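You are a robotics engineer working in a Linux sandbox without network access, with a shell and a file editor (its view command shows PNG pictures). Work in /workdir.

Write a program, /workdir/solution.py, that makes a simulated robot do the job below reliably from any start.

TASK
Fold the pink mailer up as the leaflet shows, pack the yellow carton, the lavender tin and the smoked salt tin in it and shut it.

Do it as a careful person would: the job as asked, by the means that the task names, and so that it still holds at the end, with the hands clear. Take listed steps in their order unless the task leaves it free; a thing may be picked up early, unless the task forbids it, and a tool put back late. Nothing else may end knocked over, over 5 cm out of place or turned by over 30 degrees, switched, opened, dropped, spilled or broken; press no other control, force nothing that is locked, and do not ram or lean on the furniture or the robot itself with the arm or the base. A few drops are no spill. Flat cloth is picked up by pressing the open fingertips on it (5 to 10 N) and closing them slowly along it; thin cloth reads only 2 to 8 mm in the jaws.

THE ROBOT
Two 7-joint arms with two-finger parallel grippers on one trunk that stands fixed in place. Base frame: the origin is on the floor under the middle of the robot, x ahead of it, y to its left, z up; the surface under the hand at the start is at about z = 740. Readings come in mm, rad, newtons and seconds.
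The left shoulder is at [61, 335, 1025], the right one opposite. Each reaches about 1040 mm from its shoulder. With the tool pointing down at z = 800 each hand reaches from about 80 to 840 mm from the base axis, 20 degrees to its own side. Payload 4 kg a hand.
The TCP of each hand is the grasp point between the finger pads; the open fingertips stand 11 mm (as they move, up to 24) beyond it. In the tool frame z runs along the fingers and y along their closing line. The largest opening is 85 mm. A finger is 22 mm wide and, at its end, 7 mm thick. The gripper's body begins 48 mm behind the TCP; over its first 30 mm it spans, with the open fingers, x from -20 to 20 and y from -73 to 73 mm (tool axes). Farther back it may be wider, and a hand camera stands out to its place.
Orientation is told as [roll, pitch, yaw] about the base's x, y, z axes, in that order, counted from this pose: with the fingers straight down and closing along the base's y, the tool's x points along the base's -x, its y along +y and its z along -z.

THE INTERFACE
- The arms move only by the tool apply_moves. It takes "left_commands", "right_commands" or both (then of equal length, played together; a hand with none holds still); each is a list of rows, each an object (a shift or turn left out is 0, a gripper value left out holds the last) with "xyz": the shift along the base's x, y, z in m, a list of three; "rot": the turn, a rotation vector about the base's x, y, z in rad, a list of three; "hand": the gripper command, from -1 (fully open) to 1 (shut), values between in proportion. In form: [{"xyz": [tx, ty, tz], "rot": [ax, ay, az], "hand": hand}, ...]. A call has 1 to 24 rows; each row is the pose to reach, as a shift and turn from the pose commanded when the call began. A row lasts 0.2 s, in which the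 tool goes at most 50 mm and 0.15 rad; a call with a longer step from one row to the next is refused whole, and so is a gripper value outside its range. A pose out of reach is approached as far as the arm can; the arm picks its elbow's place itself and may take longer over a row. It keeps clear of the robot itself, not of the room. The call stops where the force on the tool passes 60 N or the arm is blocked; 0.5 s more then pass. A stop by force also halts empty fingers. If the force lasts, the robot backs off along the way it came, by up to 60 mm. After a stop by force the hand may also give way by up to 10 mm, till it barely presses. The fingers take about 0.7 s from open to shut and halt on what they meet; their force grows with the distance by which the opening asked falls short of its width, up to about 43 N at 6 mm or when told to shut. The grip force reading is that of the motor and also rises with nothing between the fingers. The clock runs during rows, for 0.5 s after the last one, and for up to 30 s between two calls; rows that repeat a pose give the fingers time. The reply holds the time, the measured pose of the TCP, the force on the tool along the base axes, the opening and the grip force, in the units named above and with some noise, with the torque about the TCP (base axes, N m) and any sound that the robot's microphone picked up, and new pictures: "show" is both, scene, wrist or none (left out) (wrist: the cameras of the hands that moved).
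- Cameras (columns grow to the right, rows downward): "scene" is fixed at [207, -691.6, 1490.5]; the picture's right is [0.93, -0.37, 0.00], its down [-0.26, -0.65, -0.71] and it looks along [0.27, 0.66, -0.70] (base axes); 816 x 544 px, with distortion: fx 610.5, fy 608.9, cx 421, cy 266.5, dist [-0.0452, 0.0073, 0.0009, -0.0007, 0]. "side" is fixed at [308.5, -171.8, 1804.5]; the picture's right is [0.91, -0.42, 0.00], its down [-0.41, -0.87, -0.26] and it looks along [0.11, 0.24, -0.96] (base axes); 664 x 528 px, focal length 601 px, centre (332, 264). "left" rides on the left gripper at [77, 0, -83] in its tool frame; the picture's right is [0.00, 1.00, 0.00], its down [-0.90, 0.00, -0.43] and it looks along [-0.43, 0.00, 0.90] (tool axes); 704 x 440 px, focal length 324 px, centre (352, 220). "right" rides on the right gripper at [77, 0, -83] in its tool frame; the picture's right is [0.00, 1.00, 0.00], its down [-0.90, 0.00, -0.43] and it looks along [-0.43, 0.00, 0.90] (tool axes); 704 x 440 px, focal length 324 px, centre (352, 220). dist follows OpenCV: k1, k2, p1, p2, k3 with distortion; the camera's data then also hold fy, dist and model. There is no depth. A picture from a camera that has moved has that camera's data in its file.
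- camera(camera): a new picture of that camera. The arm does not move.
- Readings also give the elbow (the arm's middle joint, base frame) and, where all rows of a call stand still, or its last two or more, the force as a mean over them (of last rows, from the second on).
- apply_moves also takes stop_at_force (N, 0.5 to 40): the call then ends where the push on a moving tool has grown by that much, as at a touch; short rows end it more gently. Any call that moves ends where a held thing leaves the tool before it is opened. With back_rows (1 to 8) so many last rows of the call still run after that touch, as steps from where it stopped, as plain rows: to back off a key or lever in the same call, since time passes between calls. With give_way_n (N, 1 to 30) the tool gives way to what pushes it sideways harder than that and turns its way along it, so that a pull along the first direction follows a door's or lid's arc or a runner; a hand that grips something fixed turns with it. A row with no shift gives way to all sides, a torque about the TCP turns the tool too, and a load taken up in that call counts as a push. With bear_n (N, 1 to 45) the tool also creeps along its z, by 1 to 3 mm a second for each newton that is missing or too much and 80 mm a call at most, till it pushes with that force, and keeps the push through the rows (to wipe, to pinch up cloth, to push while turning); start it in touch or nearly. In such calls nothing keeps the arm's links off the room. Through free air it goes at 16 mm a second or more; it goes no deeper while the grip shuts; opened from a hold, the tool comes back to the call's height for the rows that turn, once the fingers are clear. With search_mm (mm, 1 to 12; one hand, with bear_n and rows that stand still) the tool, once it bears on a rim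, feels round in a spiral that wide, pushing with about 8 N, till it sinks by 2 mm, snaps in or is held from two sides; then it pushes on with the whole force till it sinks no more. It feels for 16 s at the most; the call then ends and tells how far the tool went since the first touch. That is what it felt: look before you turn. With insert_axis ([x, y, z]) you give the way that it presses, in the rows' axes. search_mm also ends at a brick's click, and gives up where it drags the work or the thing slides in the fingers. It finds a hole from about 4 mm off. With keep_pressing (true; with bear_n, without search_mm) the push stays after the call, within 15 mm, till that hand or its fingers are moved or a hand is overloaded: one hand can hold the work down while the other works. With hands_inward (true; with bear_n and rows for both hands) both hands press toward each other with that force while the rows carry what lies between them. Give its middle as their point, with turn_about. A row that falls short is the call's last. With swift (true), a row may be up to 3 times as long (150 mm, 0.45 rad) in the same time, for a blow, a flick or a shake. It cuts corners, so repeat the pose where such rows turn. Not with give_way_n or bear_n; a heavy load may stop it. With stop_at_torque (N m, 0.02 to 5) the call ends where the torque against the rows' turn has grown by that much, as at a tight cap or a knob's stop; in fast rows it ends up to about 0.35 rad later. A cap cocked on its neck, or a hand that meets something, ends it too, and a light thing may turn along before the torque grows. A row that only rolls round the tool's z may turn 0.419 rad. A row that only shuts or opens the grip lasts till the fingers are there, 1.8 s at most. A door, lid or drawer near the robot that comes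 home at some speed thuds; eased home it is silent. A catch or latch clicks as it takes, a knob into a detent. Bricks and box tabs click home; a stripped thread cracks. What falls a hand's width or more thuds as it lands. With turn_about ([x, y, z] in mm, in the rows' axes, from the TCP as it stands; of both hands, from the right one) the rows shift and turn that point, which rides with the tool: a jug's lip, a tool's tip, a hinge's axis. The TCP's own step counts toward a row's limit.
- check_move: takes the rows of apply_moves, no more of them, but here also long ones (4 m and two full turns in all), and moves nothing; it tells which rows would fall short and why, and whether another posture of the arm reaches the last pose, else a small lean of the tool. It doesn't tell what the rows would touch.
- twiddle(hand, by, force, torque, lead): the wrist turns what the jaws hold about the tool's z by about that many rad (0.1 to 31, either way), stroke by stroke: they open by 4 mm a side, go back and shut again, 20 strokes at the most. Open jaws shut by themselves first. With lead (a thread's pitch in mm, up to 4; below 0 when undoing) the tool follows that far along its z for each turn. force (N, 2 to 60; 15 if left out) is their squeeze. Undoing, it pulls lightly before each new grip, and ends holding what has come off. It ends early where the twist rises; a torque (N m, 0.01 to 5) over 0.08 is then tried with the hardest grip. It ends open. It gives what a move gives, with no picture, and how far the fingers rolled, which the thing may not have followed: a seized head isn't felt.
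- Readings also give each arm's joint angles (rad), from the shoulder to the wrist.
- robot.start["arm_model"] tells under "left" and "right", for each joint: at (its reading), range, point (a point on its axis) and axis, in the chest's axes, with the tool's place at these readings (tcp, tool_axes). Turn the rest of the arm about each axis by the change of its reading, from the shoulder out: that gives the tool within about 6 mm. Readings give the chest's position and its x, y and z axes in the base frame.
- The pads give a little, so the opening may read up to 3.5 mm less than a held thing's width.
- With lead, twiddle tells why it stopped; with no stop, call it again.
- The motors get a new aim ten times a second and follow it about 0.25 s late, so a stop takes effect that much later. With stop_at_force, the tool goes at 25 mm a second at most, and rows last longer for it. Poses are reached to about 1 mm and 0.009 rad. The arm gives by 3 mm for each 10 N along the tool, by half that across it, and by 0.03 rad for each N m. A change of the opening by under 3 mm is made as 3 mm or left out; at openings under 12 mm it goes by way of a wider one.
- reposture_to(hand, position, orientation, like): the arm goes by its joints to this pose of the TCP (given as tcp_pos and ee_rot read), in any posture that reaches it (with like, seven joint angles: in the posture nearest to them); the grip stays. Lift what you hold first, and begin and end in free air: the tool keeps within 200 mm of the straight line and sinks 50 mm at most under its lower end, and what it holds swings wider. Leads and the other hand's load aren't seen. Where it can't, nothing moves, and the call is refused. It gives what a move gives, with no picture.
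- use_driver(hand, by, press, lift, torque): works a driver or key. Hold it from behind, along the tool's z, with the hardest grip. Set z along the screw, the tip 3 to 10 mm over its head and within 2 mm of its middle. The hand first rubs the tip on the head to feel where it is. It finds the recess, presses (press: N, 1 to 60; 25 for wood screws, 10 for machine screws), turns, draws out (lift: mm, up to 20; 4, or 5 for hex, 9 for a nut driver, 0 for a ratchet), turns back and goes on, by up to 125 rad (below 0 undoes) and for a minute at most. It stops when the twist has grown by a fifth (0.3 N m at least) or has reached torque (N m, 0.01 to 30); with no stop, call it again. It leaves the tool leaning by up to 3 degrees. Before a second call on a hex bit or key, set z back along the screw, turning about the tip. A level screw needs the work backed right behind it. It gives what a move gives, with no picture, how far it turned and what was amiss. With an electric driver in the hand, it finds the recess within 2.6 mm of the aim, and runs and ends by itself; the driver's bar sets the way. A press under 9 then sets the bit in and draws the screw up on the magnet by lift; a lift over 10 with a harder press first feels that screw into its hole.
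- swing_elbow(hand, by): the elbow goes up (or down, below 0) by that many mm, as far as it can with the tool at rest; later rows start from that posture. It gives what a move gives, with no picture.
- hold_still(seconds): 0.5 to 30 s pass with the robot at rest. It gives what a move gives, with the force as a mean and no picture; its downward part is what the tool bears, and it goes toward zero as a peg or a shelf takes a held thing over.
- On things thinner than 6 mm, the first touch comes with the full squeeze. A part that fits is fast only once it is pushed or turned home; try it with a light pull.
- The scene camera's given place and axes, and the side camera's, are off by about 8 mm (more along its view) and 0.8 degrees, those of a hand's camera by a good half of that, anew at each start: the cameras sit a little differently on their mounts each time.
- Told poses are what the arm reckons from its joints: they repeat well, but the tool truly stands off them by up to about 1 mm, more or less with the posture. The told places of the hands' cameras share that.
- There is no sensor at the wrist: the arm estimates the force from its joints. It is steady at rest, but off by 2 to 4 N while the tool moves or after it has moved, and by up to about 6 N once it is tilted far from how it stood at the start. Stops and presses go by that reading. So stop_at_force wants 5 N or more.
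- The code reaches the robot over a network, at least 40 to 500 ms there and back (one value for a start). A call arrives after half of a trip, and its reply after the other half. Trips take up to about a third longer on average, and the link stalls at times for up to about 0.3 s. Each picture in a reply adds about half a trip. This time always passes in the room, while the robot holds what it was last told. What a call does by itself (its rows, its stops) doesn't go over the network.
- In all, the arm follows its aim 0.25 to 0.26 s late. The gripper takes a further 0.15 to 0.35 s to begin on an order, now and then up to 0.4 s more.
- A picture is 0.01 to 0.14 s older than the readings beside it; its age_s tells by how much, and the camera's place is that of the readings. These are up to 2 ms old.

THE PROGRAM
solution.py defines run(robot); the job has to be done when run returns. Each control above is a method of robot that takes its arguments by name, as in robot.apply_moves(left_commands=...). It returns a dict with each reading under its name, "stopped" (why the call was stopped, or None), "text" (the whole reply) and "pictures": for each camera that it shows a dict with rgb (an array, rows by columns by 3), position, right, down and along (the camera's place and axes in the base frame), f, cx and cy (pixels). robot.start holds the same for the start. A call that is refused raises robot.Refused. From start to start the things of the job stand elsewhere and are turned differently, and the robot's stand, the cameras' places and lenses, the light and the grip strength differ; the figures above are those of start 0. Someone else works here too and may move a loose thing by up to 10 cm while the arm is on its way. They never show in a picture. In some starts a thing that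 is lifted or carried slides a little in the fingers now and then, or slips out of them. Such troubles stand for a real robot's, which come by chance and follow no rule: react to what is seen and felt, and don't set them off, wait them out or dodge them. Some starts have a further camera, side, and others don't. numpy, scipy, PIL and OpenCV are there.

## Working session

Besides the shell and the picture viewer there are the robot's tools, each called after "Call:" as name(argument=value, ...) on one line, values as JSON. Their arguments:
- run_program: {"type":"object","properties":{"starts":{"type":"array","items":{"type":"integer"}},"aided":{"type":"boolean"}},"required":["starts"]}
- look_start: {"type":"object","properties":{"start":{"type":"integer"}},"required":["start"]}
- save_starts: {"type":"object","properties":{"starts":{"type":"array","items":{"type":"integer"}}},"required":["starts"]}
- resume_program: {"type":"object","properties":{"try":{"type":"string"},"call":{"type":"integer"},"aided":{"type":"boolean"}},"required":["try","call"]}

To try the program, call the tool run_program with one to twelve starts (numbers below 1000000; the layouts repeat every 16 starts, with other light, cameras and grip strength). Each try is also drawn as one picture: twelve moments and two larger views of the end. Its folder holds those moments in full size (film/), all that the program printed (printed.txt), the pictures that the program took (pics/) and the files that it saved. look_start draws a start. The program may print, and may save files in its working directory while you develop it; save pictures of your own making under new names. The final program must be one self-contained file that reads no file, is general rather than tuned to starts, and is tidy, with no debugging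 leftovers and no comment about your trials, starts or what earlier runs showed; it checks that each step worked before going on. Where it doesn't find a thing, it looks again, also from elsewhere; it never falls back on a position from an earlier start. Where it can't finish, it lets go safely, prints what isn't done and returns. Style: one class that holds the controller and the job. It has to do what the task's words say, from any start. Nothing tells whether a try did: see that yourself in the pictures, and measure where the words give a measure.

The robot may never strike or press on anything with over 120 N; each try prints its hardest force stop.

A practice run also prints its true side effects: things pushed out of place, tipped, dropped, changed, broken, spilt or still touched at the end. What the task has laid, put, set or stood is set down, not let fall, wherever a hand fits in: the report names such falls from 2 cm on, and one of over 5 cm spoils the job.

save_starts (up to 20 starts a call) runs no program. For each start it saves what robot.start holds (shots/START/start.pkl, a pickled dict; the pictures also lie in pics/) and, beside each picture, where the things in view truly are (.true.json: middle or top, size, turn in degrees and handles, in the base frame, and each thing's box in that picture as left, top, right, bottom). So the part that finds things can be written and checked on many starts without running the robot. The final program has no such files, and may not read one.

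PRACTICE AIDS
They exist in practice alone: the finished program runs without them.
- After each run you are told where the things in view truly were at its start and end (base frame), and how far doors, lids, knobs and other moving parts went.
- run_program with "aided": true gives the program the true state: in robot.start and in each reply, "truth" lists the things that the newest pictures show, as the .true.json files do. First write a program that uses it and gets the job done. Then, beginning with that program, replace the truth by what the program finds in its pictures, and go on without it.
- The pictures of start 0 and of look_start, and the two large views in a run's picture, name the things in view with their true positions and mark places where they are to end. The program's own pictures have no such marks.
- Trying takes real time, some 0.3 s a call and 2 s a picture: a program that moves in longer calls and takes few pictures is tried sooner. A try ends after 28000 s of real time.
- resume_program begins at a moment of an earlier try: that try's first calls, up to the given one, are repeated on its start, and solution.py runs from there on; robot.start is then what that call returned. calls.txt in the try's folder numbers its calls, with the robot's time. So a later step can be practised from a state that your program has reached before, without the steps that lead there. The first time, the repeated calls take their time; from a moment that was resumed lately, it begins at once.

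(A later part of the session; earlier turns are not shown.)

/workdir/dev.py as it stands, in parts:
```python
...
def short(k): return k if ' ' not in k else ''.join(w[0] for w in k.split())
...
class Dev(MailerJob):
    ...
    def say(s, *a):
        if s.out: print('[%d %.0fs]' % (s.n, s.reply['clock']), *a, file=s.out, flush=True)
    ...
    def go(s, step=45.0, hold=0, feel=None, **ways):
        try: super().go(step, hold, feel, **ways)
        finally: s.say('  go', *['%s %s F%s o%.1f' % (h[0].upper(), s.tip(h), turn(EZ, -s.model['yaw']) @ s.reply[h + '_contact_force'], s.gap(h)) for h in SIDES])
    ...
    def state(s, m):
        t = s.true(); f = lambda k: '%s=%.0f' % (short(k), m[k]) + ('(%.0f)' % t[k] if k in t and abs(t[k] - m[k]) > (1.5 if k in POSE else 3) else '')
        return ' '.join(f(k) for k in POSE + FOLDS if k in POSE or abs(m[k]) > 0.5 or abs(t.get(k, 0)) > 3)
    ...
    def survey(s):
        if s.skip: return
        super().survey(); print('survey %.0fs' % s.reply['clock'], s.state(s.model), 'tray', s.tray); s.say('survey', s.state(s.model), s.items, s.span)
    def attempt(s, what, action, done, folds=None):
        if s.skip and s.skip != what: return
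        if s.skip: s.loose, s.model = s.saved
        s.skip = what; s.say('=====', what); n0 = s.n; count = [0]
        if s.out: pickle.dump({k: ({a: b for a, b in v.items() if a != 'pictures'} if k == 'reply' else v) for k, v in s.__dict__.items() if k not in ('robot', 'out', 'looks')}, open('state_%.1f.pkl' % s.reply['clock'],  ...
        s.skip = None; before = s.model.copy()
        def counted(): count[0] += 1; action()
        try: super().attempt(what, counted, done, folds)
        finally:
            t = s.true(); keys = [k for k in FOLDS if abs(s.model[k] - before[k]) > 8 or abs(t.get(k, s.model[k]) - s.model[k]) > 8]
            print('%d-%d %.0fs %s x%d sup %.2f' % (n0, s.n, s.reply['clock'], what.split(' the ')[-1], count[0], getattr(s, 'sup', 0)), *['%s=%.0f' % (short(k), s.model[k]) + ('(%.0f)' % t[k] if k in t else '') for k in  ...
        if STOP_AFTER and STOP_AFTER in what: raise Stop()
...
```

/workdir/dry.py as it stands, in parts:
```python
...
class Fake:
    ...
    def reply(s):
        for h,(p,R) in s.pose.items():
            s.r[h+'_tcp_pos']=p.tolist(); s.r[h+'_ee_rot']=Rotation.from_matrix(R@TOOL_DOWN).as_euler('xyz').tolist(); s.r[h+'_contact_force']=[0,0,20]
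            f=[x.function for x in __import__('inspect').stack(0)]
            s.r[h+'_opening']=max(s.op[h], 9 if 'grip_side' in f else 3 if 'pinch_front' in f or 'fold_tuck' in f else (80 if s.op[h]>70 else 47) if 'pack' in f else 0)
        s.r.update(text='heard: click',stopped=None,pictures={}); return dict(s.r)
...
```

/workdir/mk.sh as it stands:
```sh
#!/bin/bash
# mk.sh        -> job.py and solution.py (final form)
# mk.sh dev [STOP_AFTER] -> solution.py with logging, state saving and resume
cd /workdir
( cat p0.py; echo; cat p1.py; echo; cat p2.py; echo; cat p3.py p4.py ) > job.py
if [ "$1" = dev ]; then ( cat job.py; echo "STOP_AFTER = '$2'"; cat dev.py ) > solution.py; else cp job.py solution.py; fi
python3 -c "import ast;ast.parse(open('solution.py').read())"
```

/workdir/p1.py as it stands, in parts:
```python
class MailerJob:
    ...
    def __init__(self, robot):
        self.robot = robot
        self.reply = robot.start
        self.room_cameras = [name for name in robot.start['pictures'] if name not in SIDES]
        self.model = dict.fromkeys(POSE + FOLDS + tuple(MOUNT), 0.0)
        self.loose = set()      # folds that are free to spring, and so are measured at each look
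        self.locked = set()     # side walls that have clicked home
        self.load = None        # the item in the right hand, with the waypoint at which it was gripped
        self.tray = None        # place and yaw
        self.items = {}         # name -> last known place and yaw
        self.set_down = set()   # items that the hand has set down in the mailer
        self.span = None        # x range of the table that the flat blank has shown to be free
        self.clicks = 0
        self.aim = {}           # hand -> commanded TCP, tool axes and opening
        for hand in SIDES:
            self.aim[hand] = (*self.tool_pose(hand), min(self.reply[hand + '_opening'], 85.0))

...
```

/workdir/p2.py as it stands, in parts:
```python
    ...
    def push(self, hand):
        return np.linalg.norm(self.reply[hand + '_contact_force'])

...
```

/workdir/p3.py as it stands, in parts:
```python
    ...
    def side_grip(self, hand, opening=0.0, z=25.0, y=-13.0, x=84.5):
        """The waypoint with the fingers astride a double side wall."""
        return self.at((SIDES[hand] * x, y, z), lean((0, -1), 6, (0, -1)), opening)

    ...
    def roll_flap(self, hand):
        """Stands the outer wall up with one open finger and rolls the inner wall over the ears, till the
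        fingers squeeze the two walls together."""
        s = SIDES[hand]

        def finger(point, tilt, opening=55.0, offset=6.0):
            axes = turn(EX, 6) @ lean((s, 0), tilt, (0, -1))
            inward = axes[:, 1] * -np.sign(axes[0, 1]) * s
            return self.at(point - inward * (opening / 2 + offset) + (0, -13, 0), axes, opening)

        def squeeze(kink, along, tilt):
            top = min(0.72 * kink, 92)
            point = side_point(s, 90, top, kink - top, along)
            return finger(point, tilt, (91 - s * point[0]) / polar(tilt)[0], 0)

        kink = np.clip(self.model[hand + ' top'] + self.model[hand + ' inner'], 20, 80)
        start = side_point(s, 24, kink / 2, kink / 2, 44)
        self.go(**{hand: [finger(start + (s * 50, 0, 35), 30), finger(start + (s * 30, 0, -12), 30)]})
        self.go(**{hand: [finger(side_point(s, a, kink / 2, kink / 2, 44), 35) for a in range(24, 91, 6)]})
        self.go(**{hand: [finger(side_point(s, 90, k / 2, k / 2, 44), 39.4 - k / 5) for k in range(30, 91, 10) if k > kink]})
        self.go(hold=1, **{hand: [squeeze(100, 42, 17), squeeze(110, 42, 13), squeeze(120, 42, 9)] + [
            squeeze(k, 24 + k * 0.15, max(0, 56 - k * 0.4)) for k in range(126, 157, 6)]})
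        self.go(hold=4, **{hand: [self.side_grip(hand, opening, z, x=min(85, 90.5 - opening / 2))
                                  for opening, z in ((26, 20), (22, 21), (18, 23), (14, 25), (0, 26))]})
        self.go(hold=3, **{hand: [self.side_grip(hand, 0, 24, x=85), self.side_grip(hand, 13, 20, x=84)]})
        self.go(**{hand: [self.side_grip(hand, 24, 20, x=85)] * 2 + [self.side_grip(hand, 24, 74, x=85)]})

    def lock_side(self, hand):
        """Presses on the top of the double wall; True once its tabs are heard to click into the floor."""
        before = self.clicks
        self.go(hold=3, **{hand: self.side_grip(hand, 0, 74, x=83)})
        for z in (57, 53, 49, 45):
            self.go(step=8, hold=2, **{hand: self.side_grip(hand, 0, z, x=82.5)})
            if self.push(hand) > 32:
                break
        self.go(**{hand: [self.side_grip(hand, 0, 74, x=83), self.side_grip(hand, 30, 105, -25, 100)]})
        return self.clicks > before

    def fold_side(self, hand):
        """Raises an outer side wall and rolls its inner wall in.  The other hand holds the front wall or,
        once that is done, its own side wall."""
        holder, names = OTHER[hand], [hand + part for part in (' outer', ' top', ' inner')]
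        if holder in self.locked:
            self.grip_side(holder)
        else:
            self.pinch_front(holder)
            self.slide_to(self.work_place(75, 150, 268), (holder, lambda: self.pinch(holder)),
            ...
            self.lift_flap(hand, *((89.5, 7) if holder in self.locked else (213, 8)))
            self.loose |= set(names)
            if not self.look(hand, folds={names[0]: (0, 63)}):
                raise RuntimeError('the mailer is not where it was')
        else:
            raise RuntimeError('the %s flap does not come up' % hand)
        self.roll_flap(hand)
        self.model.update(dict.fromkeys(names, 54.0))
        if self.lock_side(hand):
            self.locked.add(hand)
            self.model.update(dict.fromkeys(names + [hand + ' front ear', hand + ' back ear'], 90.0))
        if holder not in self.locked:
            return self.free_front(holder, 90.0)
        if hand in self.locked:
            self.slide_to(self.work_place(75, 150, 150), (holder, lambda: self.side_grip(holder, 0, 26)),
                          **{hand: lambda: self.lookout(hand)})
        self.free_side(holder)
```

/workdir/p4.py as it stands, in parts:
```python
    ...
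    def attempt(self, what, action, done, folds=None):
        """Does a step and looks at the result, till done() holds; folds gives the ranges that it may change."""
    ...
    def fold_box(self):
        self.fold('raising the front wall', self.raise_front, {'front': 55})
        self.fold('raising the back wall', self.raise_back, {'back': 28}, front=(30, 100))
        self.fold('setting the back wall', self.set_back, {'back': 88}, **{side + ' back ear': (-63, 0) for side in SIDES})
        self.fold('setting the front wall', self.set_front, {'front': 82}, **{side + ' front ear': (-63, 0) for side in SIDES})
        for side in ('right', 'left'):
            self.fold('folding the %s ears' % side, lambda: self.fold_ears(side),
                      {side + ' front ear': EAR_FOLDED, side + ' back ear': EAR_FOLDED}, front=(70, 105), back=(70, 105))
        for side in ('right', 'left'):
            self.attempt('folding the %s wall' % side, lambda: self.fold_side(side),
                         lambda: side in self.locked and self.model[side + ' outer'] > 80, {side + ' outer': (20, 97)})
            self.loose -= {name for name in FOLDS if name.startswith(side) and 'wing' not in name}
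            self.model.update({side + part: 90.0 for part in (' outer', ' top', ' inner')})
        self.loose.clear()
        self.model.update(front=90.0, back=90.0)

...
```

```bash
cd /workdir && python3 - <<'E'
p=open('p3.py').read()
old=p[p.index("        self.go(hold=3, **{hand: [self.side_grip(hand, 0, 24, x=85), self.side_grip(hand, 13, 20, x=84)]})"):p.index("    def fold_side(self, hand):")]
new='''
    def lock_side(self, hand):
        """The inner finger holds the tabs over their slots and strokes them in; then the shut fingers press
        on the top of the double wall."""
        self.go(hold=3, **{hand: [self.side_grip(hand, 0, 24, x=90)] * 2 + [self.side_grip(hand, 13, 22, x=90)]})
        self.go(step=2, hold=1, **{hand: self.side_grip(hand, 13, 13, x=90)})
        self.go(**{hand: [self.side_grip(hand, opening, z, x=85) for opening, z in ((13, 13), (24, 13), (24, 15), (24, 74))]})
        self.go(hold=3, **{hand: self.side_grip(hand, 0, 74, x=83)})
        for z in (57, 53, 49, 45):
            self.go(step=8, hold=2, **{hand: self.side_grip(hand, 0, z, x=82.5)})
            if self.push(hand) > (20 if self.clicks else 32):
                break
        self.go(**{hand: [self.side_grip(hand, 0, 74, x=83), self.side_grip(hand, 30, 105, -25, 100)]})

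'''
p=p.replace(old,new)
p=p.replace('''        if self.lock_side(hand):
''','''        self.lock_side(hand)
        if self.clicks:
''')
open('p3.py','w').write(p)
p=open('p4.py').read()
p=p.replace('''        for side in ('right', 'left'):
            self.attempt('folding the %s wall' % side''','''        for side in ('right', 'left'):
            self.clicks = 0
            self.attempt('folding the %s wall' % side''')
open('p4.py','w').write(p)
p=open('p1.py').read()
p=p.replace("        self.clicks = 0\n","        self.clicks = 0         # heard since the work on the present side wall began\n")
open('p1.py','w').write(p)
p=open('dev.py').read()
p=p.replace("print('survey %.0fs' % s.reply['clock'], s.state(s.model), 'tray', s.tray); ","")
p=p.replace("""            print('%d-%d %.0fs %s x%d sup %.2f' % (n0, s.n, s.reply['clock'], what.split(' the ')[-1], count[0], getattr(s, 'sup', 0)), *['%s=%.0f' % (short(k), s.model[k]) + ('(%.0f)' % t[k] if k in t else '') for k in keys])""",
"""            line = ['%d-%d %.0fs %s x%d sup %.2f' % (n0, s.n, s.reply['clock'], what.split(' the ')[-1], count[0], getattr(s, 'sup', 0)), *['%s=%.0f' % (short(k), s.model[k]) + ('(%.0f)' % t[k] if k in t else '') for k in keys]]
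            s.say('DONE', *line)
            if count[0] > 1 or getattr(s, 'sup', 0) < 0.75: print(*line)""")
open('dev.py','w').write(p)
E
./mk.sh dev && python3 dry.py 6,4 | tail -20
```

```text
== start 6 span [325. 743.] tray [ 682.  -30. -174.] W [(425, 254), (425, 254), (425, 254), (425, 254)]
The mailer is folded, packed and shut.
   time 669
== start 4 span [184. 622.] tray [ 579.  -55. -104.] W [(320, 230), (425, 317), (425, 317), (425, 230)]
The mailer is folded, packed and shut.
   time 541
```

Call:
run_program(starts=[52,48,49,50,51,53,54,56,58,59,63,47], aided=true)

```text
start 52: the program ran to its end; ended at 586 s after 266 calls; force stops 0; side effects: none; picture: runs/052_start52/film.png
truly, at the start (base frame, mm): pink mailer middle [403.0, 201.0, 741.0], turned -20.0 degrees; yellow carton middle [501.0, -37.0, 755.0], turned -104.0 degrees; pink mailer inside top [404.0, 205.0, 743.0], turned -20.0 degrees; lavender tin middle [657.0, -74.0, 756.0], turned -104.0 degrees; smoked salt tin middle [579.0, -55.0, 756.0], turned -104.0 degrees; orange prep tray middle [577.0, -55.0, 745.0], turned -104.0 degrees; pink mailer back wall middle [432.0, 281.0, 741.0], turned to -0.0 degrees (shut 90.0, open 0.0); pink mailer lid middle [461.0, 359.0, 741.0], turned to -0.0 degrees (shut 90.0, open 0.0); pink mailer right back ear middle [533.0, 242.0, 741.0], turned to 0.0 degrees (shut 90.0, open 0.0); pink mailer right lid wing middle [554.0, 324.0, 741.0], turned to 0.0 degrees (shut 90.0, open 0.0); pink mailer right front ear middle [476.0, 86.0, 741.0], turned to -0.0 degrees (shut 90.0, open 0.0); pink mailer left back ear middle [330.0, 317.0, 741.0], turned to 0.0 degrees (shut 90.0, open 0.0); pink mailer left lid wing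 middle [368.0, 393.0, 741.0], turned to 0.0 degrees (shut 90.0, open 0.0); pink mailer tuck flap middle [488.0, 433.0, 741.0], turned to -0.0 degrees (shut 90.0, open 0.0); pink mailer right outer wall middle [514.0, 160.0, 741.0], turned to -0.0 degrees (shut 90.0, open 0.0); pink mailer right wall top middle [546.0, 148.0, 741.0], turned to 0.0 degrees (shut 90.0, open 0.0)
truly, at the end (base frame, mm): pink mailer middle [425.0, 232.0, 741.0], turned -90.0 degrees; yellow carton middle [401.0, 233.0, 754.0], turned -91.0 degrees; pink mailer inside top [429.0, 232.0, 743.0], turned -90.0 degrees; lavender tin middle [446.0, 278.0, 755.0], turned -101.0 degrees; smoked salt tin middle [445.0, 212.0, 755.0], turned -101.0 degrees; pink mailer right wall top middle [426.0, 147.0, 803.0], turned to 85.0 degrees (shut 90.0, open 0.0); pink mailer left wall top middle [425.0, 317.0, 802.0], turned to 93.2 degrees (shut 90.0, open 0.0); pink mailer right outer wall middle [426.0, 144.0, 772.0], turned to 89.6 degrees (shut 90.0, open 0.0); pink mailer left outer wall middle [425.0, 321.0, 772.0], turned to 89.6 degrees (shut 90.0, open 0.0); pink mailer right lid wing middle [426.0, 157.0, 778.0], turned to 95.8 degrees (shut 90.0, open 0.0); pink mailer left lid wing middle [426.0, 309.0, 778.0], turned to 89.0 degrees (shut 90.0, open 0.0); pink mailer right inner wall middle [426.0, 151.0, 773.0], turned to 94.3 degrees (shut 90.0, open 0.0); pink mailer right front ear middle [395.0, 147.0, 771.0], turned to 89.5 degrees (shut 90.0, open 0.0); pink mailer left front ear middle [395.0, 317.0, 771.0], turned to 89.5 degrees (shut 90.0, open 0.0); pink mailer left inner wall middle [425.0, 313.0, 772.0], turned to 86.1 degrees (shut 90.0, open 0.0); pink mailer right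 back ear middle [455.0, 147.0, 770.0], turned to 89.5 degrees (shut 90.0, open 0.0)
truly, parts that move: pink mailer back wall turns from 90 (shut) to 0 (open) degrees: -0 at the start, -0.1 to 163.8 on the way, 91.2 at the end; pink mailer lid turns from 90 (shut) to 0 (open) degrees: -0 at the start, -2.8 to 91.3 on the way, 91.3 at the end; pink mailer right back ear turns from 90 (shut) to 0 (open) degrees: 0 at the start, -78.8 to 172 on the way, 89.5 at the end; pink mailer right lid wing turns from 90 (shut) to 0 (open) degrees: 0 at the start, 0 to 163.6 on the way, 95.8 at the end; pink mailer right front ear turns from 90 (shut) to 0 (open) degrees: -0 at the start, -54.6 to 157.8 on the way, 89.5 at the end; pink mailer left back ear turns from 90 (shut) to 0 (open) degrees: 0 at the start, -78.8 to 156.4 on the way, 89.5 at the end; pink mailer left lid wing turns from 90 (shut) to 0 (open) degrees: 0 at the start, 0 to 164.3 on the way, 89 at the end; pink mailer tuck flap turns from 90 (shut) to 0 (open) degrees: -0 at the start, -0 to 124.8 on the way, 88.3 at the end
The mailer is folded, packed and shut.

start 48: the program ran to its end; ended at 568 s after 267 calls; force stops 0; side effects: none; picture: runs/052_start48/film.png
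truly, at the start (base frame, mm): pink mailer middle [374.0, 139.0, 741.0], turned -60.0 degrees; yellow carton middle [477.0, -216.0, 755.0], turned 172.0 degrees; pink mailer inside top [377.0, 141.0, 743.0], turned -60.0 degrees; lavender tin middle [455.0, -375.0, 756.0], turned 172.0 degrees; smoked salt tin middle [466.0, -296.0, 756.0], turned 172.0 degrees; orange prep tray middle [467.0, -294.0, 745.0], turned 172.0 degrees; napkin middle [626.0, -484.0, 757.0], its own corners [[604.0, -485.0, 740.0], [558.0, -557.0, 741.0], [653.0, -486.0, 741.0], [661.0, -360.0, 743.0]], 23% lying open; pink mailer lid middle [519.0, 222.0, 741.0], turned to -0.0 degrees (shut 90.0, open 0.0); pink mailer right lid wing middle [569.0, 136.0, 741.0], turned to 0.0 degrees (shut 90.0, open 0.0); pink mailer back wall middle [447.0, 181.0, 741.0], turned to -0.0 degrees (shut 90.0, open 0.0); pink mailer right back ear middle [500.0, 86.0, 741.0], turned to 0.0 degrees (shut 90.0, open 0.0); pink mailer tuck flap middle [588.0, 261.0, 741.0], turned to -0.0 degrees (shut 90.0, open 0.0); pink mailer left lid wing middle [471.0, 309.0, 741.0], turned to 0.0 degrees (shut 90.0, open 0.0); pink mailer right outer wall middle [432.0, 36.0, 741.0], turned to -0.0 degrees (shut 90.0, open 0.0); pink mailer left back ear middle [393.0, 275.0, 741.0], turned to 0.0 degrees (shut 90.0, open 0.0); pink mailer right wall top middle [449.0, 6.0, 741.0], turned to 0.0 degrees (shut 90.0, open 0.0)
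truly, at the end (base frame, mm): pink mailer middle [424.0, 230.0, 741.0], turned -90.0 degrees; yellow carton middle [400.0, 230.0, 754.0], turned -90.0 degrees; pink mailer inside top [428.0, 230.0, 743.0], turned -90.0 degrees; lavender tin middle [445.0, 274.0, 755.0], turned 170.0 degrees; smoked salt tin middle [446.0, 209.0, 755.0], turned 164.0 degrees; pink mailer right wall top middle [424.0, 145.0, 803.0], turned to 84.2 degrees (shut 90.0, open 0.0); pink mailer left wall top middle [424.0, 315.0, 802.0], turned to 92.8 degrees (shut 90.0, open 0.0); pink mailer right outer wall middle [424.0, 142.0, 772.0], turned to 89.6 degrees (shut 90.0, open 0.0); pink mailer left outer wall middle [424.0, 319.0, 772.0], turned to 89.6 degrees (shut 90.0, open 0.0); pink mailer right lid wing middle [425.0, 153.0, 778.0], turned to 89.0 degrees (shut 90.0, open 0.0); pink mailer left lid wing middle [425.0, 307.0, 778.0], turned to 89.6 degrees (shut 90.0, open 0.0); pink mailer right inner wall middle [424.0, 149.0, 773.0], turned to 95.1 degrees (shut 90.0, open 0.0); pink mailer right front ear middle [394.0, 145.0, 771.0], turned to 89.5 degrees (shut 90.0, open 0.0); pink mailer left front ear middle [394.0, 315.0, 771.0], turned to 89.5 degrees (shut 90.0, open 0.0); pink mailer left inner wall middle [424.0, 311.0, 772.0], turned to 86.5 degrees (shut 90.0, open 0.0); pink mailer right back ear middle [454.0, 145.0, 770.0], turned to 89.5 degrees (shut 90.0, open 0.0)
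truly, parts that move: pink mailer lid turns from 90 (shut) to 0 (open) degrees: -0 at the start, -2.4 to 91.4 on the way, 91.4 at the end; pink mailer right lid wing turns from 90 (shut) to 0 (open) degrees: 0 at the start, -0.1 to 164.1 on the way, 89 at the end; pink mailer back wall turns from 90 (shut) to 0 (open) degrees: -0 at the start, -0.1 to 163.7 on the way, 91.1 at the end; pink mailer right back ear turns from 90 (shut) to 0 (open) degrees: 0 at the start, -78.8 to 162.7 on the way, 89.5 at the end; pink mailer tuck flap turns from 90 (shut) to 0 (open) degrees: -0 at the start, -0 to 123.9 on the way, 88.2 at the end; pink mailer left lid wing turns from 90 (shut) to 0 (open) degrees: 0 at the start, 0 to 162.6 on the way, 89.6 at the end; pink mailer right outer wall turns from 90 (shut) to 0 (open) degrees: -0 at the start, -0 to 90.4 on the way, 89.6 at the end; pink mailer left back ear turns from 90 (shut) to 0 (open) degrees: 0 at the start, -78.8 to 156.3 on the way, 89.5 at the end
The mailer is folded, packed and shut.

start 49: the program ran to its end; ended at 511 s after 263 calls; force stops 0; side effects: none; picture: runs/052_start49/film.png
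truly, at the start (base frame, mm): pink mailer middle [446.0, 102.0, 741.0], turned -86.0 degrees; yellow carton middle [746.0, -187.0, 755.0], turned 111.0 degrees; pink mailer inside top [450.0, 102.0, 743.0], turned -86.0 degrees; lavender tin middle [596.0, -244.0, 756.0], turned 111.0 degrees; smoked salt tin middle [671.0, -215.0, 756.0], turned 111.0 degrees; pink mailer back wall middle [531.0, 108.0, 741.0], turned to -0.0 degrees (shut 90.0, open 0.0); pink mailer left back ear middle [521.0, 216.0, 741.0], turned to 0.0 degrees (shut 90.0, open 0.0); pink mailer lid middle [613.0, 114.0, 741.0], turned to -0.0 degrees (shut 90.0, open 0.0); pink mailer left lid wing middle [606.0, 214.0, 741.0], turned to 0.0 degrees (shut 90.0, open 0.0); pink mailer left outer wall middle [437.0, 220.0, 741.0], turned to -0.0 degrees (shut 90.0, open 0.0); pink mailer right back ear middle [537.0, 0.0, 741.0], turned to 0.0 degrees (shut 90.0, open 0.0); pink mailer left wall top middle [435.0, 254.0, 741.0], turned to 0.0 degrees (shut 90.0, open 0.0); pink mailer right lid wing middle [621.0, 15.0, 741.0], turned to 0.0 degrees (shut 90.0, open 0.0); pink mailer tuck flap middle [692.0, 120.0, 741.0], turned to -0.0 degrees (shut 90.0, open 0.0); pink mailer front wall middle [362.0, 95.0, 741.0], turned to 0.0 degrees (shut 90.0, open 0.0); pink mailer right outer wall middle [455.0, -17.0, 741.0], turned to -0.0 degrees (shut 90.0, open 0.0)
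truly, at the end (base frame, mm): pink mailer middle [423.0, 230.0, 741.0], turned -90.0 degrees; yellow carton middle [398.0, 232.0, 754.0], turned -91.0 degrees; pink mailer inside top [427.0, 230.0, 743.0], turned -90.0 degrees; lavender tin middle [446.0, 275.0, 755.0], turned 109.0 degrees; smoked salt tin middle [445.0, 211.0, 755.0], turned 110.0 degrees; pink mailer right wall top middle [423.0, 144.0, 803.0], turned to 90.3 degrees (shut 90.0, open 0.0); pink mailer left wall top middle [423.0, 315.0, 803.0], turned to 87.5 degrees (shut 90.0, open 0.0); pink mailer right outer wall middle [423.0, 141.0, 772.0], turned to 89.5 degrees (shut 90.0, open 0.0); pink mailer right lid wing middle [424.0, 152.0, 778.0], turned to 89.0 degrees (shut 90.0, open 0.0); pink mailer left outer wall middle [423.0, 318.0, 772.0], turned to 89.5 degrees (shut 90.0, open 0.0); pink mailer left lid wing middle [424.0, 307.0, 778.0], turned to 89.0 degrees (shut 90.0, open 0.0); pink mailer right front ear middle [392.0, 145.0, 771.0], turned to 89.5 degrees (shut 90.0, open 0.0); pink mailer right inner wall middle [423.0, 148.0, 773.0], turned to 89.1 degrees (shut 90.0, open 0.0); pink mailer left front ear middle [392.0, 315.0, 771.0], turned to 89.5 degrees (shut 90.0, open 0.0); pink mailer left inner wall middle [423.0, 311.0, 773.0], turned to 91.8 degrees (shut 90.0, open 0.0); pink mailer right back ear middle [452.0, 145.0, 770.0], turned to 89.5 degrees (shut 90.0, open 0.0)
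truly, parts that move: pink mailer back wall turns from 90 (shut) to 0 (open) degrees: -0 at the start, -0.1 to 163.7 on the way, 91.2 at the end; pink mailer left back ear turns from 90 (shut) to 0 (open) degrees: 0 at the start, -78.8 to 155.3 on the way, 89.5 at the end; pink mailer lid turns from 90 (shut) to 0 (open) degrees: -0 at the start, -1.8 to 91.3 on the way, 91.3 at the end; pink mailer left lid wing turns from 90 (shut) to 0 (open) degrees: 0 at the start, 0 to 165.5 on the way, 89 at the end; pink mailer left outer wall turns from 90 (shut) to 0 (open) degrees: -0 at the start, -0 to 90.4 on the way, 89.5 at the end; pink mailer right back ear turns from 90 (shut) to 0 (open) degrees: 0 at the start, -78.8 to 169.4 on the way, 89.5 at the end; pink mailer left wall top turns from 90 (shut) to 0 (open) degrees: 0 at the start, -0.6 to 99.1 on the way, 87.5 at the end; pink mailer right lid wing turns from 90 (shut) to 0 (open) degrees: 0 at the start, -0.1 to 165.7 on the way, 89 at the end
The mailer is folded, packed and shut.

start 50: the program ran to its end; ended at 537 s after 264 calls; force stops 0; side effects: none; picture: runs/052_start50/film.png
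truly, at the start (base frame, mm): pink mailer middle [371.0, 316.0, 741.0], turned -135.0 degrees; yellow carton middle [416.0, -217.0, 755.0], turned 20.0 degrees; pink mailer inside top [373.0, 313.0, 743.0], turned -135.0 degrees; lavender tin middle [362.0, -67.0, 756.0], turned 20.0 degrees; smoked salt tin middle [389.0, -142.0, 756.0], turned 20.0 degrees; orange prep tray middle [389.0, -144.0, 745.0], turned 20.0 degrees; mailer leaflet middle [717.0, 320.0, 873.0], turned -80.0 degrees; pink mailer left back ear middle [506.0, 334.0, 741.0], turned to 0.0 degrees (shut 90.0, open 0.0); pink mailer left outer wall middle [455.0, 400.0, 741.0], turned to -0.0 degrees (shut 90.0, open 0.0); pink mailer left wall top middle [479.0, 424.0, 741.0], turned to 0.0 degrees (shut 90.0, open 0.0); pink mailer left inner wall middle [502.0, 448.0, 741.0], turned to 0.0 degrees (shut 90.0, open 0.0); pink mailer left lid wing middle [559.0, 268.0, 741.0], turned to 0.0 degrees (shut 90.0, open 0.0); pink mailer back wall middle [430.0, 256.0, 741.0], turned to -0.0 degrees (shut 90.0, open 0.0); pink mailer left front ear middle [389.0, 452.0, 741.0], turned to -0.0 degrees (shut 90.0, open 0.0); pink mailer lid middle [489.0, 198.0, 741.0], turned to -0.0 degrees (shut 90.0, open 0.0); pink mailer front wall middle [311.0, 376.0, 741.0], turned to 0.0 degrees (shut 90.0, open 0.0)
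truly, at the end (base frame, mm): pink mailer middle [424.0, 228.0, 741.0], turned -90.0 degrees; yellow carton middle [399.0, 226.0, 754.0], turned 90.0 degrees; pink mailer inside top [428.0, 228.0, 743.0], turned -90.0 degrees; lavender tin middle [446.0, 272.0, 755.0], turned 20.0 degrees; smoked salt tin middle [446.0, 207.0, 755.0], turned 20.0 degrees; pink mailer left wall top middle [423.0, 313.0, 802.0], turned to 93.2 degrees (shut 90.0, open 0.0); pink mailer right wall top middle [425.0, 142.0, 803.0], turned to 89.8 degrees (shut 90.0, open 0.0); pink mailer left outer wall middle [423.0, 316.0, 772.0], turned to 89.6 degrees (shut 90.0, open 0.0); pink mailer right outer wall middle [425.0, 139.0, 772.0], turned to 89.5 degrees (shut 90.0, open 0.0); pink mailer left lid wing middle [424.0, 305.0, 778.0], turned to 89.0 degrees (shut 90.0, open 0.0); pink mailer right lid wing middle [426.0, 150.0, 778.0], turned to 89.0 degrees (shut 90.0, open 0.0); pink mailer right front ear middle [394.0, 142.0, 771.0], turned to 89.5 degrees (shut 90.0, open 0.0); pink mailer left front ear middle [393.0, 313.0, 771.0], turned to 89.5 degrees (shut 90.0, open 0.0); pink mailer left inner wall middle [423.0, 309.0, 772.0], turned to 86.2 degrees (shut 90.0, open 0.0); pink mailer right inner wall middle [425.0, 146.0, 773.0], turned to 89.6 degrees (shut 90.0, open 0.0); pink mailer left back ear middle [453.0, 313.0, 770.0], turned to 89.5 degrees (shut 90.0, open 0.0)
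truly, parts that move: pink mailer left back ear turns from 90 (shut) to 0 (open) degrees: 0 at the start, -78.8 to 157.7 on the way, 89.5 at the end; pink mailer left outer wall turns from 90 (shut) to 0 (open) degrees: -0 at the start, -0 to 90.4 on the way, 89.6 at the end; pink mailer left wall top turns from 90 (shut) to 0 (open) degrees: 0 at the start, -0.6 to 99 on the way, 93.2 at the end; pink mailer left inner wall turns from 90 (shut) to 0 (open) degrees: 0 at the start, 0 to 109.2 on the way, 86.2 at the end; pink mailer left lid wing turns from 90 (shut) to 0 (open) degrees: 0 at the start, 0 to 165.3 on the way, 89 at the end; pink mailer back wall turns from 90 (shut) to 0 (open) degrees: -0 at the start, -0.1 to 163.9 on the way, 91.2 at the end; pink mailer left front ear turns from 90 (shut) to 0 (open) degrees: -0 at the start, -64.8 to 159.8 on the way, 89.5 at the end; pink mailer lid turns from 90 (shut) to 0 (open) degrees: -0 at the start, -2 to 91.3 on the way, 91.3 at the end
The mailer is folded, packed and shut.

start 51: the program ran to its end; ended at 570 s after 267 calls; force stops 0; side effects: none; picture: runs/052_start51/film.png
truly, at the start (base frame, mm): pink mailer middle [416.0, 162.0, 741.0], turned -83.0 degrees; yellow carton middle [493.0, -188.0, 755.0], turned 102.0 degrees; pink mailer inside top [420.0, 163.0, 743.0], turned -83.0 degrees; lavender tin middle [337.0, -221.0, 756.0], turned 102.0 degrees; smoked salt tin middle [415.0, -205.0, 756.0], turned 102.0 degrees; pink mailer back wall middle [500.0, 173.0, 741.0], turned to -0.0 degrees (shut 90.0, open 0.0); pink mailer lid middle [583.0, 183.0, 741.0], turned to -0.0 degrees (shut 90.0, open 0.0); orange prep tray middle [417.0, -204.0,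 745.0], turned 102.0 degrees; pink mailer right back ear middle [512.0, 65.0, 741.0], turned to 0.0 degrees (shut 90.0, open 0.0); pink mailer left back ear middle [485.0, 281.0, 741.0], turned to 0.0 degrees (shut 90.0, open 0.0); pink mailer right lid wing middle [595.0, 85.0, 741.0], turned to 0.0 degrees (shut 90.0, open 0.0); pink mailer left lid wing middle [570.0, 282.0, 741.0], turned to 0.0 degrees (shut 90.0, open 0.0); pink mailer tuck flap middle [661.0, 193.0, 741.0], turned to -0.0 degrees (shut 90.0, open 0.0); pink mailer right outer wall middle [431.0, 44.0, 741.0], turned to -0.0 degrees (shut 90.0, open 0.0); pink mailer left outer wall middle [401.0, 280.0, 741.0], turned to -0.0 degrees (shut 90.0, open 0.0); pink mailer right wall top middle [436.0, 11.0, 741.0], turned to 0.0 degrees (shut 90.0, open 0.0)
truly, at the end (base frame, mm): pink mailer middle [425.0, 232.0, 741.0], turned -91.0 degrees; yellow carton middle [400.0, 234.0, 754.0], turned 88.0 degrees; pink mailer inside top [429.0, 232.0, 743.0], turned -91.0 degrees; lavender tin middle [448.0, 277.0, 755.0], turned 151.0 degrees; smoked salt tin middle [446.0, 213.0, 755.0], turned 110.0 degrees; pink mailer right wall top middle [423.0, 147.0, 803.0], turned to 89.9 degrees (shut 90.0, open 0.0); pink mailer left wall top middle [426.0, 318.0, 803.0], turned to 89.1 degrees (shut 90.0, open 0.0); pink mailer right outer wall middle [423.0, 144.0, 772.0], turned to 89.5 degrees (shut 90.0, open 0.0); pink mailer right lid wing middle [424.0, 155.0, 778.0], turned to 89.0 degrees (shut 90.0, open 0.0); pink mailer left outer wall middle [426.0, 321.0, 772.0], turned to 89.5 degrees (shut 90.0, open 0.0); pink mailer left lid wing middle [427.0, 310.0, 778.0], turned to 89.0 degrees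 (shut 90.0, open 0.0); pink mailer right inner wall middle [423.0, 151.0, 773.0], turned to 89.4 degrees (shut 90.0, open 0.0); pink mailer right front ear middle [392.0, 148.0, 771.0], turned to 89.5 degrees (shut 90.0, open 0.0); pink mailer left front ear middle [396.0, 318.0, 771.0], turned to 89.5 degrees (shut 90.0, open 0.0); pink mailer left inner wall middle [426.0, 314.0, 773.0], turned to 90.2 degrees (shut 90.0, open 0.0); pink mailer right back ear middle [452.0, 147.0, 770.0], turned to 89.5 degrees (shut 90.0, open 0.0)
truly, parts that move: pink mailer back wall turns from 90 (shut) to 0 (open) degrees: -0 at the start, -0.1 to 163.7 on the way, 91.2 at the end; pink mailer lid turns from 90 (shut) to 0 (open) degrees: -0 at the start, -2.5 to 91.3 on the way, 91.3 at the end; pink mailer right back ear turns from 90 (shut) to 0 (open) degrees: 0 at the start, -78.8 to 171.7 on the way, 89.5 at the end; pink mailer left back ear turns from 90 (shut) to 0 (open) degrees: 0 at the start, -78.8 to 158.9 on the way, 89.8 at the end; pink mailer right lid wing turns from 90 (shut) to 0 (open) degrees: 0 at the start, 0 to 164.1 on the way, 89 at the end; pink mailer left lid wing turns from 90 (shut) to 0 (open) degrees: 0 at the start, 0 to 164.1 on the way, 89 at the end; pink mailer tuck flap turns from 90 (shut) to 0 (open) degrees: -0 at the start, -0 to 125.3 on the way, 88.3 at the end; pink mailer right outer wall turns from 90 (shut) to 0 (open) degrees: -0 at the start, -0 to 90.5 on the way, 89.5 at the end
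The mailer is folded, packed and shut.

start 53: the program ran to its end; ended at 512 s after 264 calls; force stops 0; side effects: none; picture: runs/052_start53/film.png
truly, at the start (base frame, mm): pink mailer middle [449.0, 219.0, 741.0], turned -42.0 degrees; yellow carton middle [498.0, -324.0, 755.0], turned 8.0 degrees; pink mailer inside top [452.0, 222.0, 743.0], turned -42.0 degrees; lavender tin middle [477.0, -166.0, 756.0], turned 8.0 degrees; smoked salt tin middle [488.0, -245.0, 756.0], turned 8.0 degrees; orange prep tray middle [488.0, -247.0, 745.0], turned 8.0 degrees; pink mailer front wall middle [394.0, 156.0, 741.0], turned to 0.0 degrees (shut 90.0, open 0.0); pink mailer right front ear middle [476.0, 85.0, 741.0], turned to -0.0 degrees (shut 90.0, open 0.0); pink mailer right outer wall middle [539.0, 141.0, 741.0], turned to -0.0 degrees (shut 90.0, open 0.0); pink mailer right wall top middle [564.0, 118.0, 741.0], turned to 0.0 degrees (shut 90.0, open 0.0); pink mailer left front ear middle [313.0, 229.0, 741.0], turned to -0.0 degrees (shut 90.0, open 0.0); pink mailer right inner wall middle [589.0, 96.0, 741.0], turned to 0.0 degrees (shut 90.0, open 0.0); pink mailer back wall middle [506.0, 283.0, 741.0], turned to -0.0 degrees (shut 90.0, open 0.0); pink mailer right back ear middle [586.0, 210.0, 741.0], turned to 0.0 degrees (shut 90.0, open 0.0); pink mailer left outer wall middle [360.0, 298.0, 741.0], turned to -0.0 degrees (shut 90.0, open 0.0); napkin middle [626.0, -484.0, 757.0], its own corners [[604.0, -485.0, 740.0], [558.0, -557.0, 741.0], [653.0, -486.0, 741.0], [661.0, -360.0, 743.0]], 23% lying open
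truly, at the end (base frame, mm): pink mailer middle [422.0, 232.0, 741.0], turned -90.0 degrees; pink mailer inside top [426.0, 232.0, 743.0], turned -90.0 degrees; lavender tin middle [445.0, 278.0, 755.0], turned 7.0 degrees; smoked salt tin middle [445.0, 214.0, 755.0], turned 7.0 degrees; pink mailer right wall top middle [422.0, 147.0, 803.0], turned to 90.4 degrees (shut 90.0, open 0.0); pink mailer left wall top middle [422.0, 317.0, 802.0], turned to 92.8 degrees (shut 90.0, open 0.0); pink mailer right outer wall middle [422.0, 143.0, 772.0], turned to 89.5 degrees (shut 90.0, open 0.0); pink mailer left outer wall middle [423.0, 321.0, 772.0], turned to 89.6 degrees (shut 90.0, open 0.0); pink mailer right lid wing middle [423.0, 155.0, 778.0], turned to 89.0 degrees (shut 90.0, open 0.0); pink mailer left lid wing middle [423.0, 307.0, 778.0], turned to 95.8 degrees (shut 90.0, open 0.0); pink mailer right front ear middle [391.0, 147.0, 771.0], turned to 89.5 degrees (shut 90.0, open 0.0); pink mailer right inner wall middle [422.0, 151.0, 772.0], turned to 88.9 degrees (shut 90.0, open 0.0); pink mailer left front ear middle [392.0, 317.0, 771.0], turned to 89.5 degrees (shut 90.0, open 0.0); pink mailer left inner wall middle [422.0, 313.0, 772.0], turned to 86.5 degrees (shut 90.0, open 0.0); pink mailer right back ear middle [451.0, 147.0, 770.0], turned to 89.5 degrees (shut 90.0, open 0.0); pink mailer left back ear middle [452.0, 317.0, 770.0], turned to 89.5 degrees (shut 90.0, open 0.0)
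truly, parts that move: pink mailer front wall turns from 90 (shut) to 0 (open) degrees: 0 at the start, 0 to 157.7 on the way, 89.2 at the end; pink mailer right front ear turns from 90 (shut) to 0 (open) degrees: -0 at the start, -61.3 to 155.9 on the way, 89.5 at the end; pink mailer right outer wall turns from 90 (shut) to 0 (open) degrees: -0 at the start, -0 to 90.4 on the way, 89.5 at the end; pink mailer right wall top turns from 90 (shut) to 0 (open) degrees: 0 at the start, -0.6 to 98.9 on the way, 90.4 at the end; pink mailer left front ear turns from 90 (shut) to 0 (open) degrees: -0 at the start, -61.3 to 157.3 on the way, 89.5 at the end; pink mailer right inner wall turns from 90 (shut) to 0 (open) degrees: 0 at the start, 0 to 108 on the way, 88.9 at the end; pink mailer back wall turns from 90 (shut) to 0 (open) degrees: -0 at the start, -0.1 to 163.8 on the way, 91.2 at the end; pink mailer right back ear turns from 90 (shut) to 0 (open) degrees: 0 at the start, -78.8 to 172 on the way, 89.5 at the end
The mailer is folded, packed and shut.

start 54: the program ran to its end; ended at 527 s after 284 calls; force stops 0; side effects: none; picture: runs/052_start54/film.png
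truly, at the start (base frame, mm): pink mailer middle [464.0, 229.0, 741.0], turned -73.0 degrees; yellow carton middle [673.0, 49.0, 755.0], turned -174.0 degrees; pink mailer inside top [468.0, 231.0, 743.0], turned -73.0 degrees; lavender tin middle [690.0, -110.0, 756.0], turned -174.0 degrees; smoked salt tin middle [682.0, -30.0, 756.0], turned -174.0 degrees; pink mailer left outer wall middle [429.0, 343.0, 741.0], turned to -0.0 degrees (shut 90.0, open 0.0); pink mailer left wall top middle [420.0, 376.0, 741.0], turned to 0.0 degrees (shut 90.0, open 0.0); pink mailer left back ear middle [512.0, 358.0, 741.0], turned to 0.0 degrees (shut 90.0, open 0.0); pink mailer left inner wall middle [410.0, 408.0, 741.0], turned to 0.0 degrees (shut 90.0, open 0.0); pink mailer left front ear middle [353.0, 309.0, 741.0], turned to -0.0 degrees (shut 90.0, open 0.0); pink mailer back wall middle [545.0, 254.0, 741.0], turned to -0.0 degrees (shut 90.0, open 0.0); pink mailer left lid wing middle [596.0, 373.0, 741.0], turned to 0.0 degrees (shut 90.0, open 0.0); pink mailer front wall middle [383.0, 205.0, 741.0], turned to 0.0 degrees (shut 90.0, open 0.0); pink mailer lid middle [624.0, 278.0, 741.0], turned to -0.0 degrees (shut 90.0, open 0.0); orange prep tray middle [681.0, -28.0, 745.0], turned -174.0 degrees; pink mailer right inner wall middle [518.0, 51.0, 741.0], turned to 0.0 degrees (shut 90.0, open 0.0)
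truly, at the end (base frame, mm): pink mailer middle [425.0, 258.0, 741.0], turned -91.0 degrees; yellow carton middle [399.0, 258.0, 754.0], turned -91.0 degrees; pink mailer inside top [429.0, 258.0, 743.0], turned -91.0 degrees; lavender tin middle [446.0, 304.0, 755.0], turned -173.0 degrees; smoked salt tin middle [447.0, 238.0, 755.0], turned 61.0 degrees; pink mailer right wall top middle [424.0, 172.0, 803.0], turned to 90.0 degrees (shut 90.0, open 0.0); pink mailer left wall top middle [426.0, 343.0, 803.0], turned to 88.1 degrees (shut 90.0, open 0.0); pink mailer right outer wall middle [424.0, 169.0, 772.0], turned to 89.5 degrees (shut 90.0, open 0.0); pink mailer right lid wing middle [425.0, 180.0, 778.0], turned to 89.0 degrees (shut 90.0, open 0.0); pink mailer left outer wall middle [427.0, 346.0, 772.0], turned to 89.5 degrees (shut 90.0, open 0.0); pink mailer left lid wing middle [427.0, 335.0, 778.0], turned to 89.0 degrees (shut 90.0, open 0.0); pink mailer left inner wall middle [426.0, 339.0, 773.0], turned to 91.2 degrees (shut 90.0, open 0.0); pink mailer lid middle [425.0, 258.0, 800.0], turned to 91.3 degrees (shut 90.0, open 0.0); pink mailer front wall middle [371.0, 259.0, 772.0], turned to 89.2 degrees (shut 90.0, open 0.0); pink mailer tuck flap middle [374.0, 259.0, 771.0], turned to 88.3 degrees (shut 90.0, open 0.0); pink mailer back wall middle [478.0, 257.0, 772.0], turned to 91.2 degrees (shut 90.0, open 0.0)
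truly, parts that move: pink mailer left outer wall turns from 90 (shut) to 0 (open) degrees: -0 at the start, -0 to 90.4 on the way, 89.5 at the end; pink mailer left wall top turns from 90 (shut) to 0 (open) degrees: 0 at the start, -0.6 to 99.2 on the way, 88.1 at the end; pink mailer left back ear turns from 90 (shut) to 0 (open) degrees: 0 at the start, -78.8 to 155.6 on the way, 89.5 at the end; pink mailer left inner wall turns from 90 (shut) to 0 (open) degrees: 0 at the start, 0 to 109.2 on the way, 91.2 at the end; pink mailer left front ear turns from 90 (shut) to 0 (open) degrees: -0 at the start, -62.6 to 157.9 on the way, 89.5 at the end; pink mailer back wall turns from 90 (shut) to 0 (open) degrees: -0 at the start, -0.1 to 163.7 on the way, 91.2 at the end; pink mailer left lid wing turns from 90 (shut) to 0 (open) degrees: 0 at the start, 0 to 163.9 on the way, 89 at the end; pink mailer front wall turns from 90 (shut) to 0 (open) degrees: 0 at the start, 0 to 158.1 on the way, 89.2 at the end
packing the smoked salt tin: stopped in row 5 (right hand): the held thing left the tool; the commanded pose is now the measured one
198-238 428s smoked salt tin x2 sup 0.92
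The mailer is folded, packed and shut.

start 56: the program ran to its end; ended at 553 s after 277 calls; force stops 1, the hardest at 60 N; side effects: none; picture: runs/052_start56/film.png
truly, at the start (base frame, mm): pink mailer middle [339.0, 149.0, 741.0], turned -75.0 degrees; yellow carton middle [306.0, -183.0, 755.0], turned -163.0 degrees; pink mailer inside top [343.0, 150.0, 743.0], turned -75.0 degrees; lavender tin middle [354.0, -336.0, 756.0], turned -163.0 degrees; smoked salt tin middle [330.0, -260.0, 756.0], turned -163.0 degrees; napkin middle [576.0, -484.0, 757.0], its own corners [[554.0, -485.0, 740.0], [509.0, -557.0, 741.0], [603.0, -486.0, 741.0], [611.0, -360.0, 743.0]], 23% lying open; pink mailer right back ear middle [448.0, 66.0, 741.0], turned to 0.0 degrees (shut 90.0, open 0.0); pink mailer right lid wing middle [527.0, 97.0, 741.0], turned to 0.0 degrees (shut 90.0, open 0.0); pink mailer right outer wall middle [370.0, 35.0, 741.0], turned to -0.0 degrees (shut 90.0, open 0.0); pink mailer back wall middle [421.0, 172.0, 741.0], turned to -0.0 degrees (shut 90.0, open 0.0); pink mailer right wall top middle [379.0, 2.0, 741.0], turned to 0.0 degrees (shut 90.0, open 0.0); pink mailer right inner wall middle [388.0, -30.0, 741.0], turned to 0.0 degrees (shut 90.0, open 0.0); pink mailer lid middle [500.0, 193.0, 741.0], turned to -0.0 degrees (shut 90.0, open 0.0); orange prep tray middle [330.0, -258.0, 745.0], turned -163.0 degrees; pink mailer right front ear middle [287.0, 23.0, 741.0], turned to -0.0 degrees (shut 90.0, open 0.0); pink mailer tuck flap middle [577.0, 214.0, 741.0], turned to -0.0 degrees (shut 90.0, open 0.0)
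truly, at the end (base frame, mm): pink mailer middle [426.0, 234.0, 741.0], turned -91.0 degrees; yellow carton middle [403.0, 236.0, 754.0], turned -92.0 degrees; pink mailer inside top [430.0, 234.0, 743.0], turned -91.0 degrees; lavender tin middle [452.0, 280.0, 755.0], turned -84.0 degrees; smoked salt tin middle [449.0, 215.0, 755.0], turned -94.0 degrees; pink mailer right wall top middle [424.0, 148.0, 803.0], turned to 88.1 degrees (shut 90.0, open 0.0); pink mailer left wall top middle [428.0, 319.0, 802.0], turned to 92.7 degrees (shut 90.0, open 0.0); pink mailer right outer wall middle [424.0, 145.0, 772.0], turned to 89.5 degrees (shut 90.0, open 0.0); pink mailer right lid wing middle [425.0, 156.0, 778.0], turned to 89.0 degrees (shut 90.0, open 0.0); pink mailer left outer wall middle [428.0, 322.0, 772.0], turned to 89.6 degrees (shut 90.0, open 0.0); pink mailer right inner wall middle [424.0, 152.0, 773.0], turned to 91.2 degrees (shut 90.0, open 0.0); pink mailer left lid wing middle [428.0, 311.0, 778.0], turned to 89.0 degrees (shut 90.0, open 0.0); pink mailer right front ear middle [393.0, 149.0, 771.0], turned to 89.5 degrees (shut 90.0, open 0.0); pink mailer left front ear middle [397.0, 319.0, 771.0], turned to 89.5 degrees (shut 90.0, open 0.0); pink mailer left inner wall middle [428.0, 315.0, 772.0], turned to 86.6 degrees (shut 90.0, open 0.0); pink mailer right back ear middle [453.0, 148.0, 770.0], turned to 89.5 degrees (shut 90.0, open 0.0)
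truly, parts that move: pink mailer right back ear turns from 90 (shut) to 0 (open) degrees: 0 at the start, -78.8 to 165.1 on the way, 89.5 at the end; pink mailer right lid wing turns from 90 (shut) to 0 (open) degrees: 0 at the start, -0.1 to 164.2 on the way, 89 at the end; pink mailer right outer wall turns from 90 (shut) to 0 (open) degrees: -0 at the start, -0 to 90.4 on the way, 89.5 at the end; pink mailer back wall turns from 90 (shut) to 0 (open) degrees: -0 at the start, -0.1 to 163.7 on the way, 91.2 at the end; pink mailer right wall top turns from 90 (shut) to 0 (open) degrees: 0 at the start, -0.6 to 98.8 on the way, 88.1 at the end; pink mailer right inner wall turns from 90 (shut) to 0 (open) degrees: 0 at the start, 0 to 108.9 on the way, 91.2 at the end; pink mailer lid turns from 90 (shut) to 0 (open) degrees: -0 at the start, -2.4 to 91.3 on the way, 91.3 at the end; pink mailer right front ear turns from 90 (shut) to 0 (open) degrees: -0 at the start, -73.1 to 159.6 on the way, 89.5 at the end
raising the front wall: stopped in row 3 (left hand): the force on the tool passed its limit at 60 N (the readings are from after the stop); the commanded pose is now the measured one
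11-35 83s front wall x2 sup 0.91 front=65(66)
The mailer is folded, packed and shut.

start 58: the program ran to its end; ended at 627 s after 265 calls; force stops 0; side effects: none; picture: runs/052_start58/film.png
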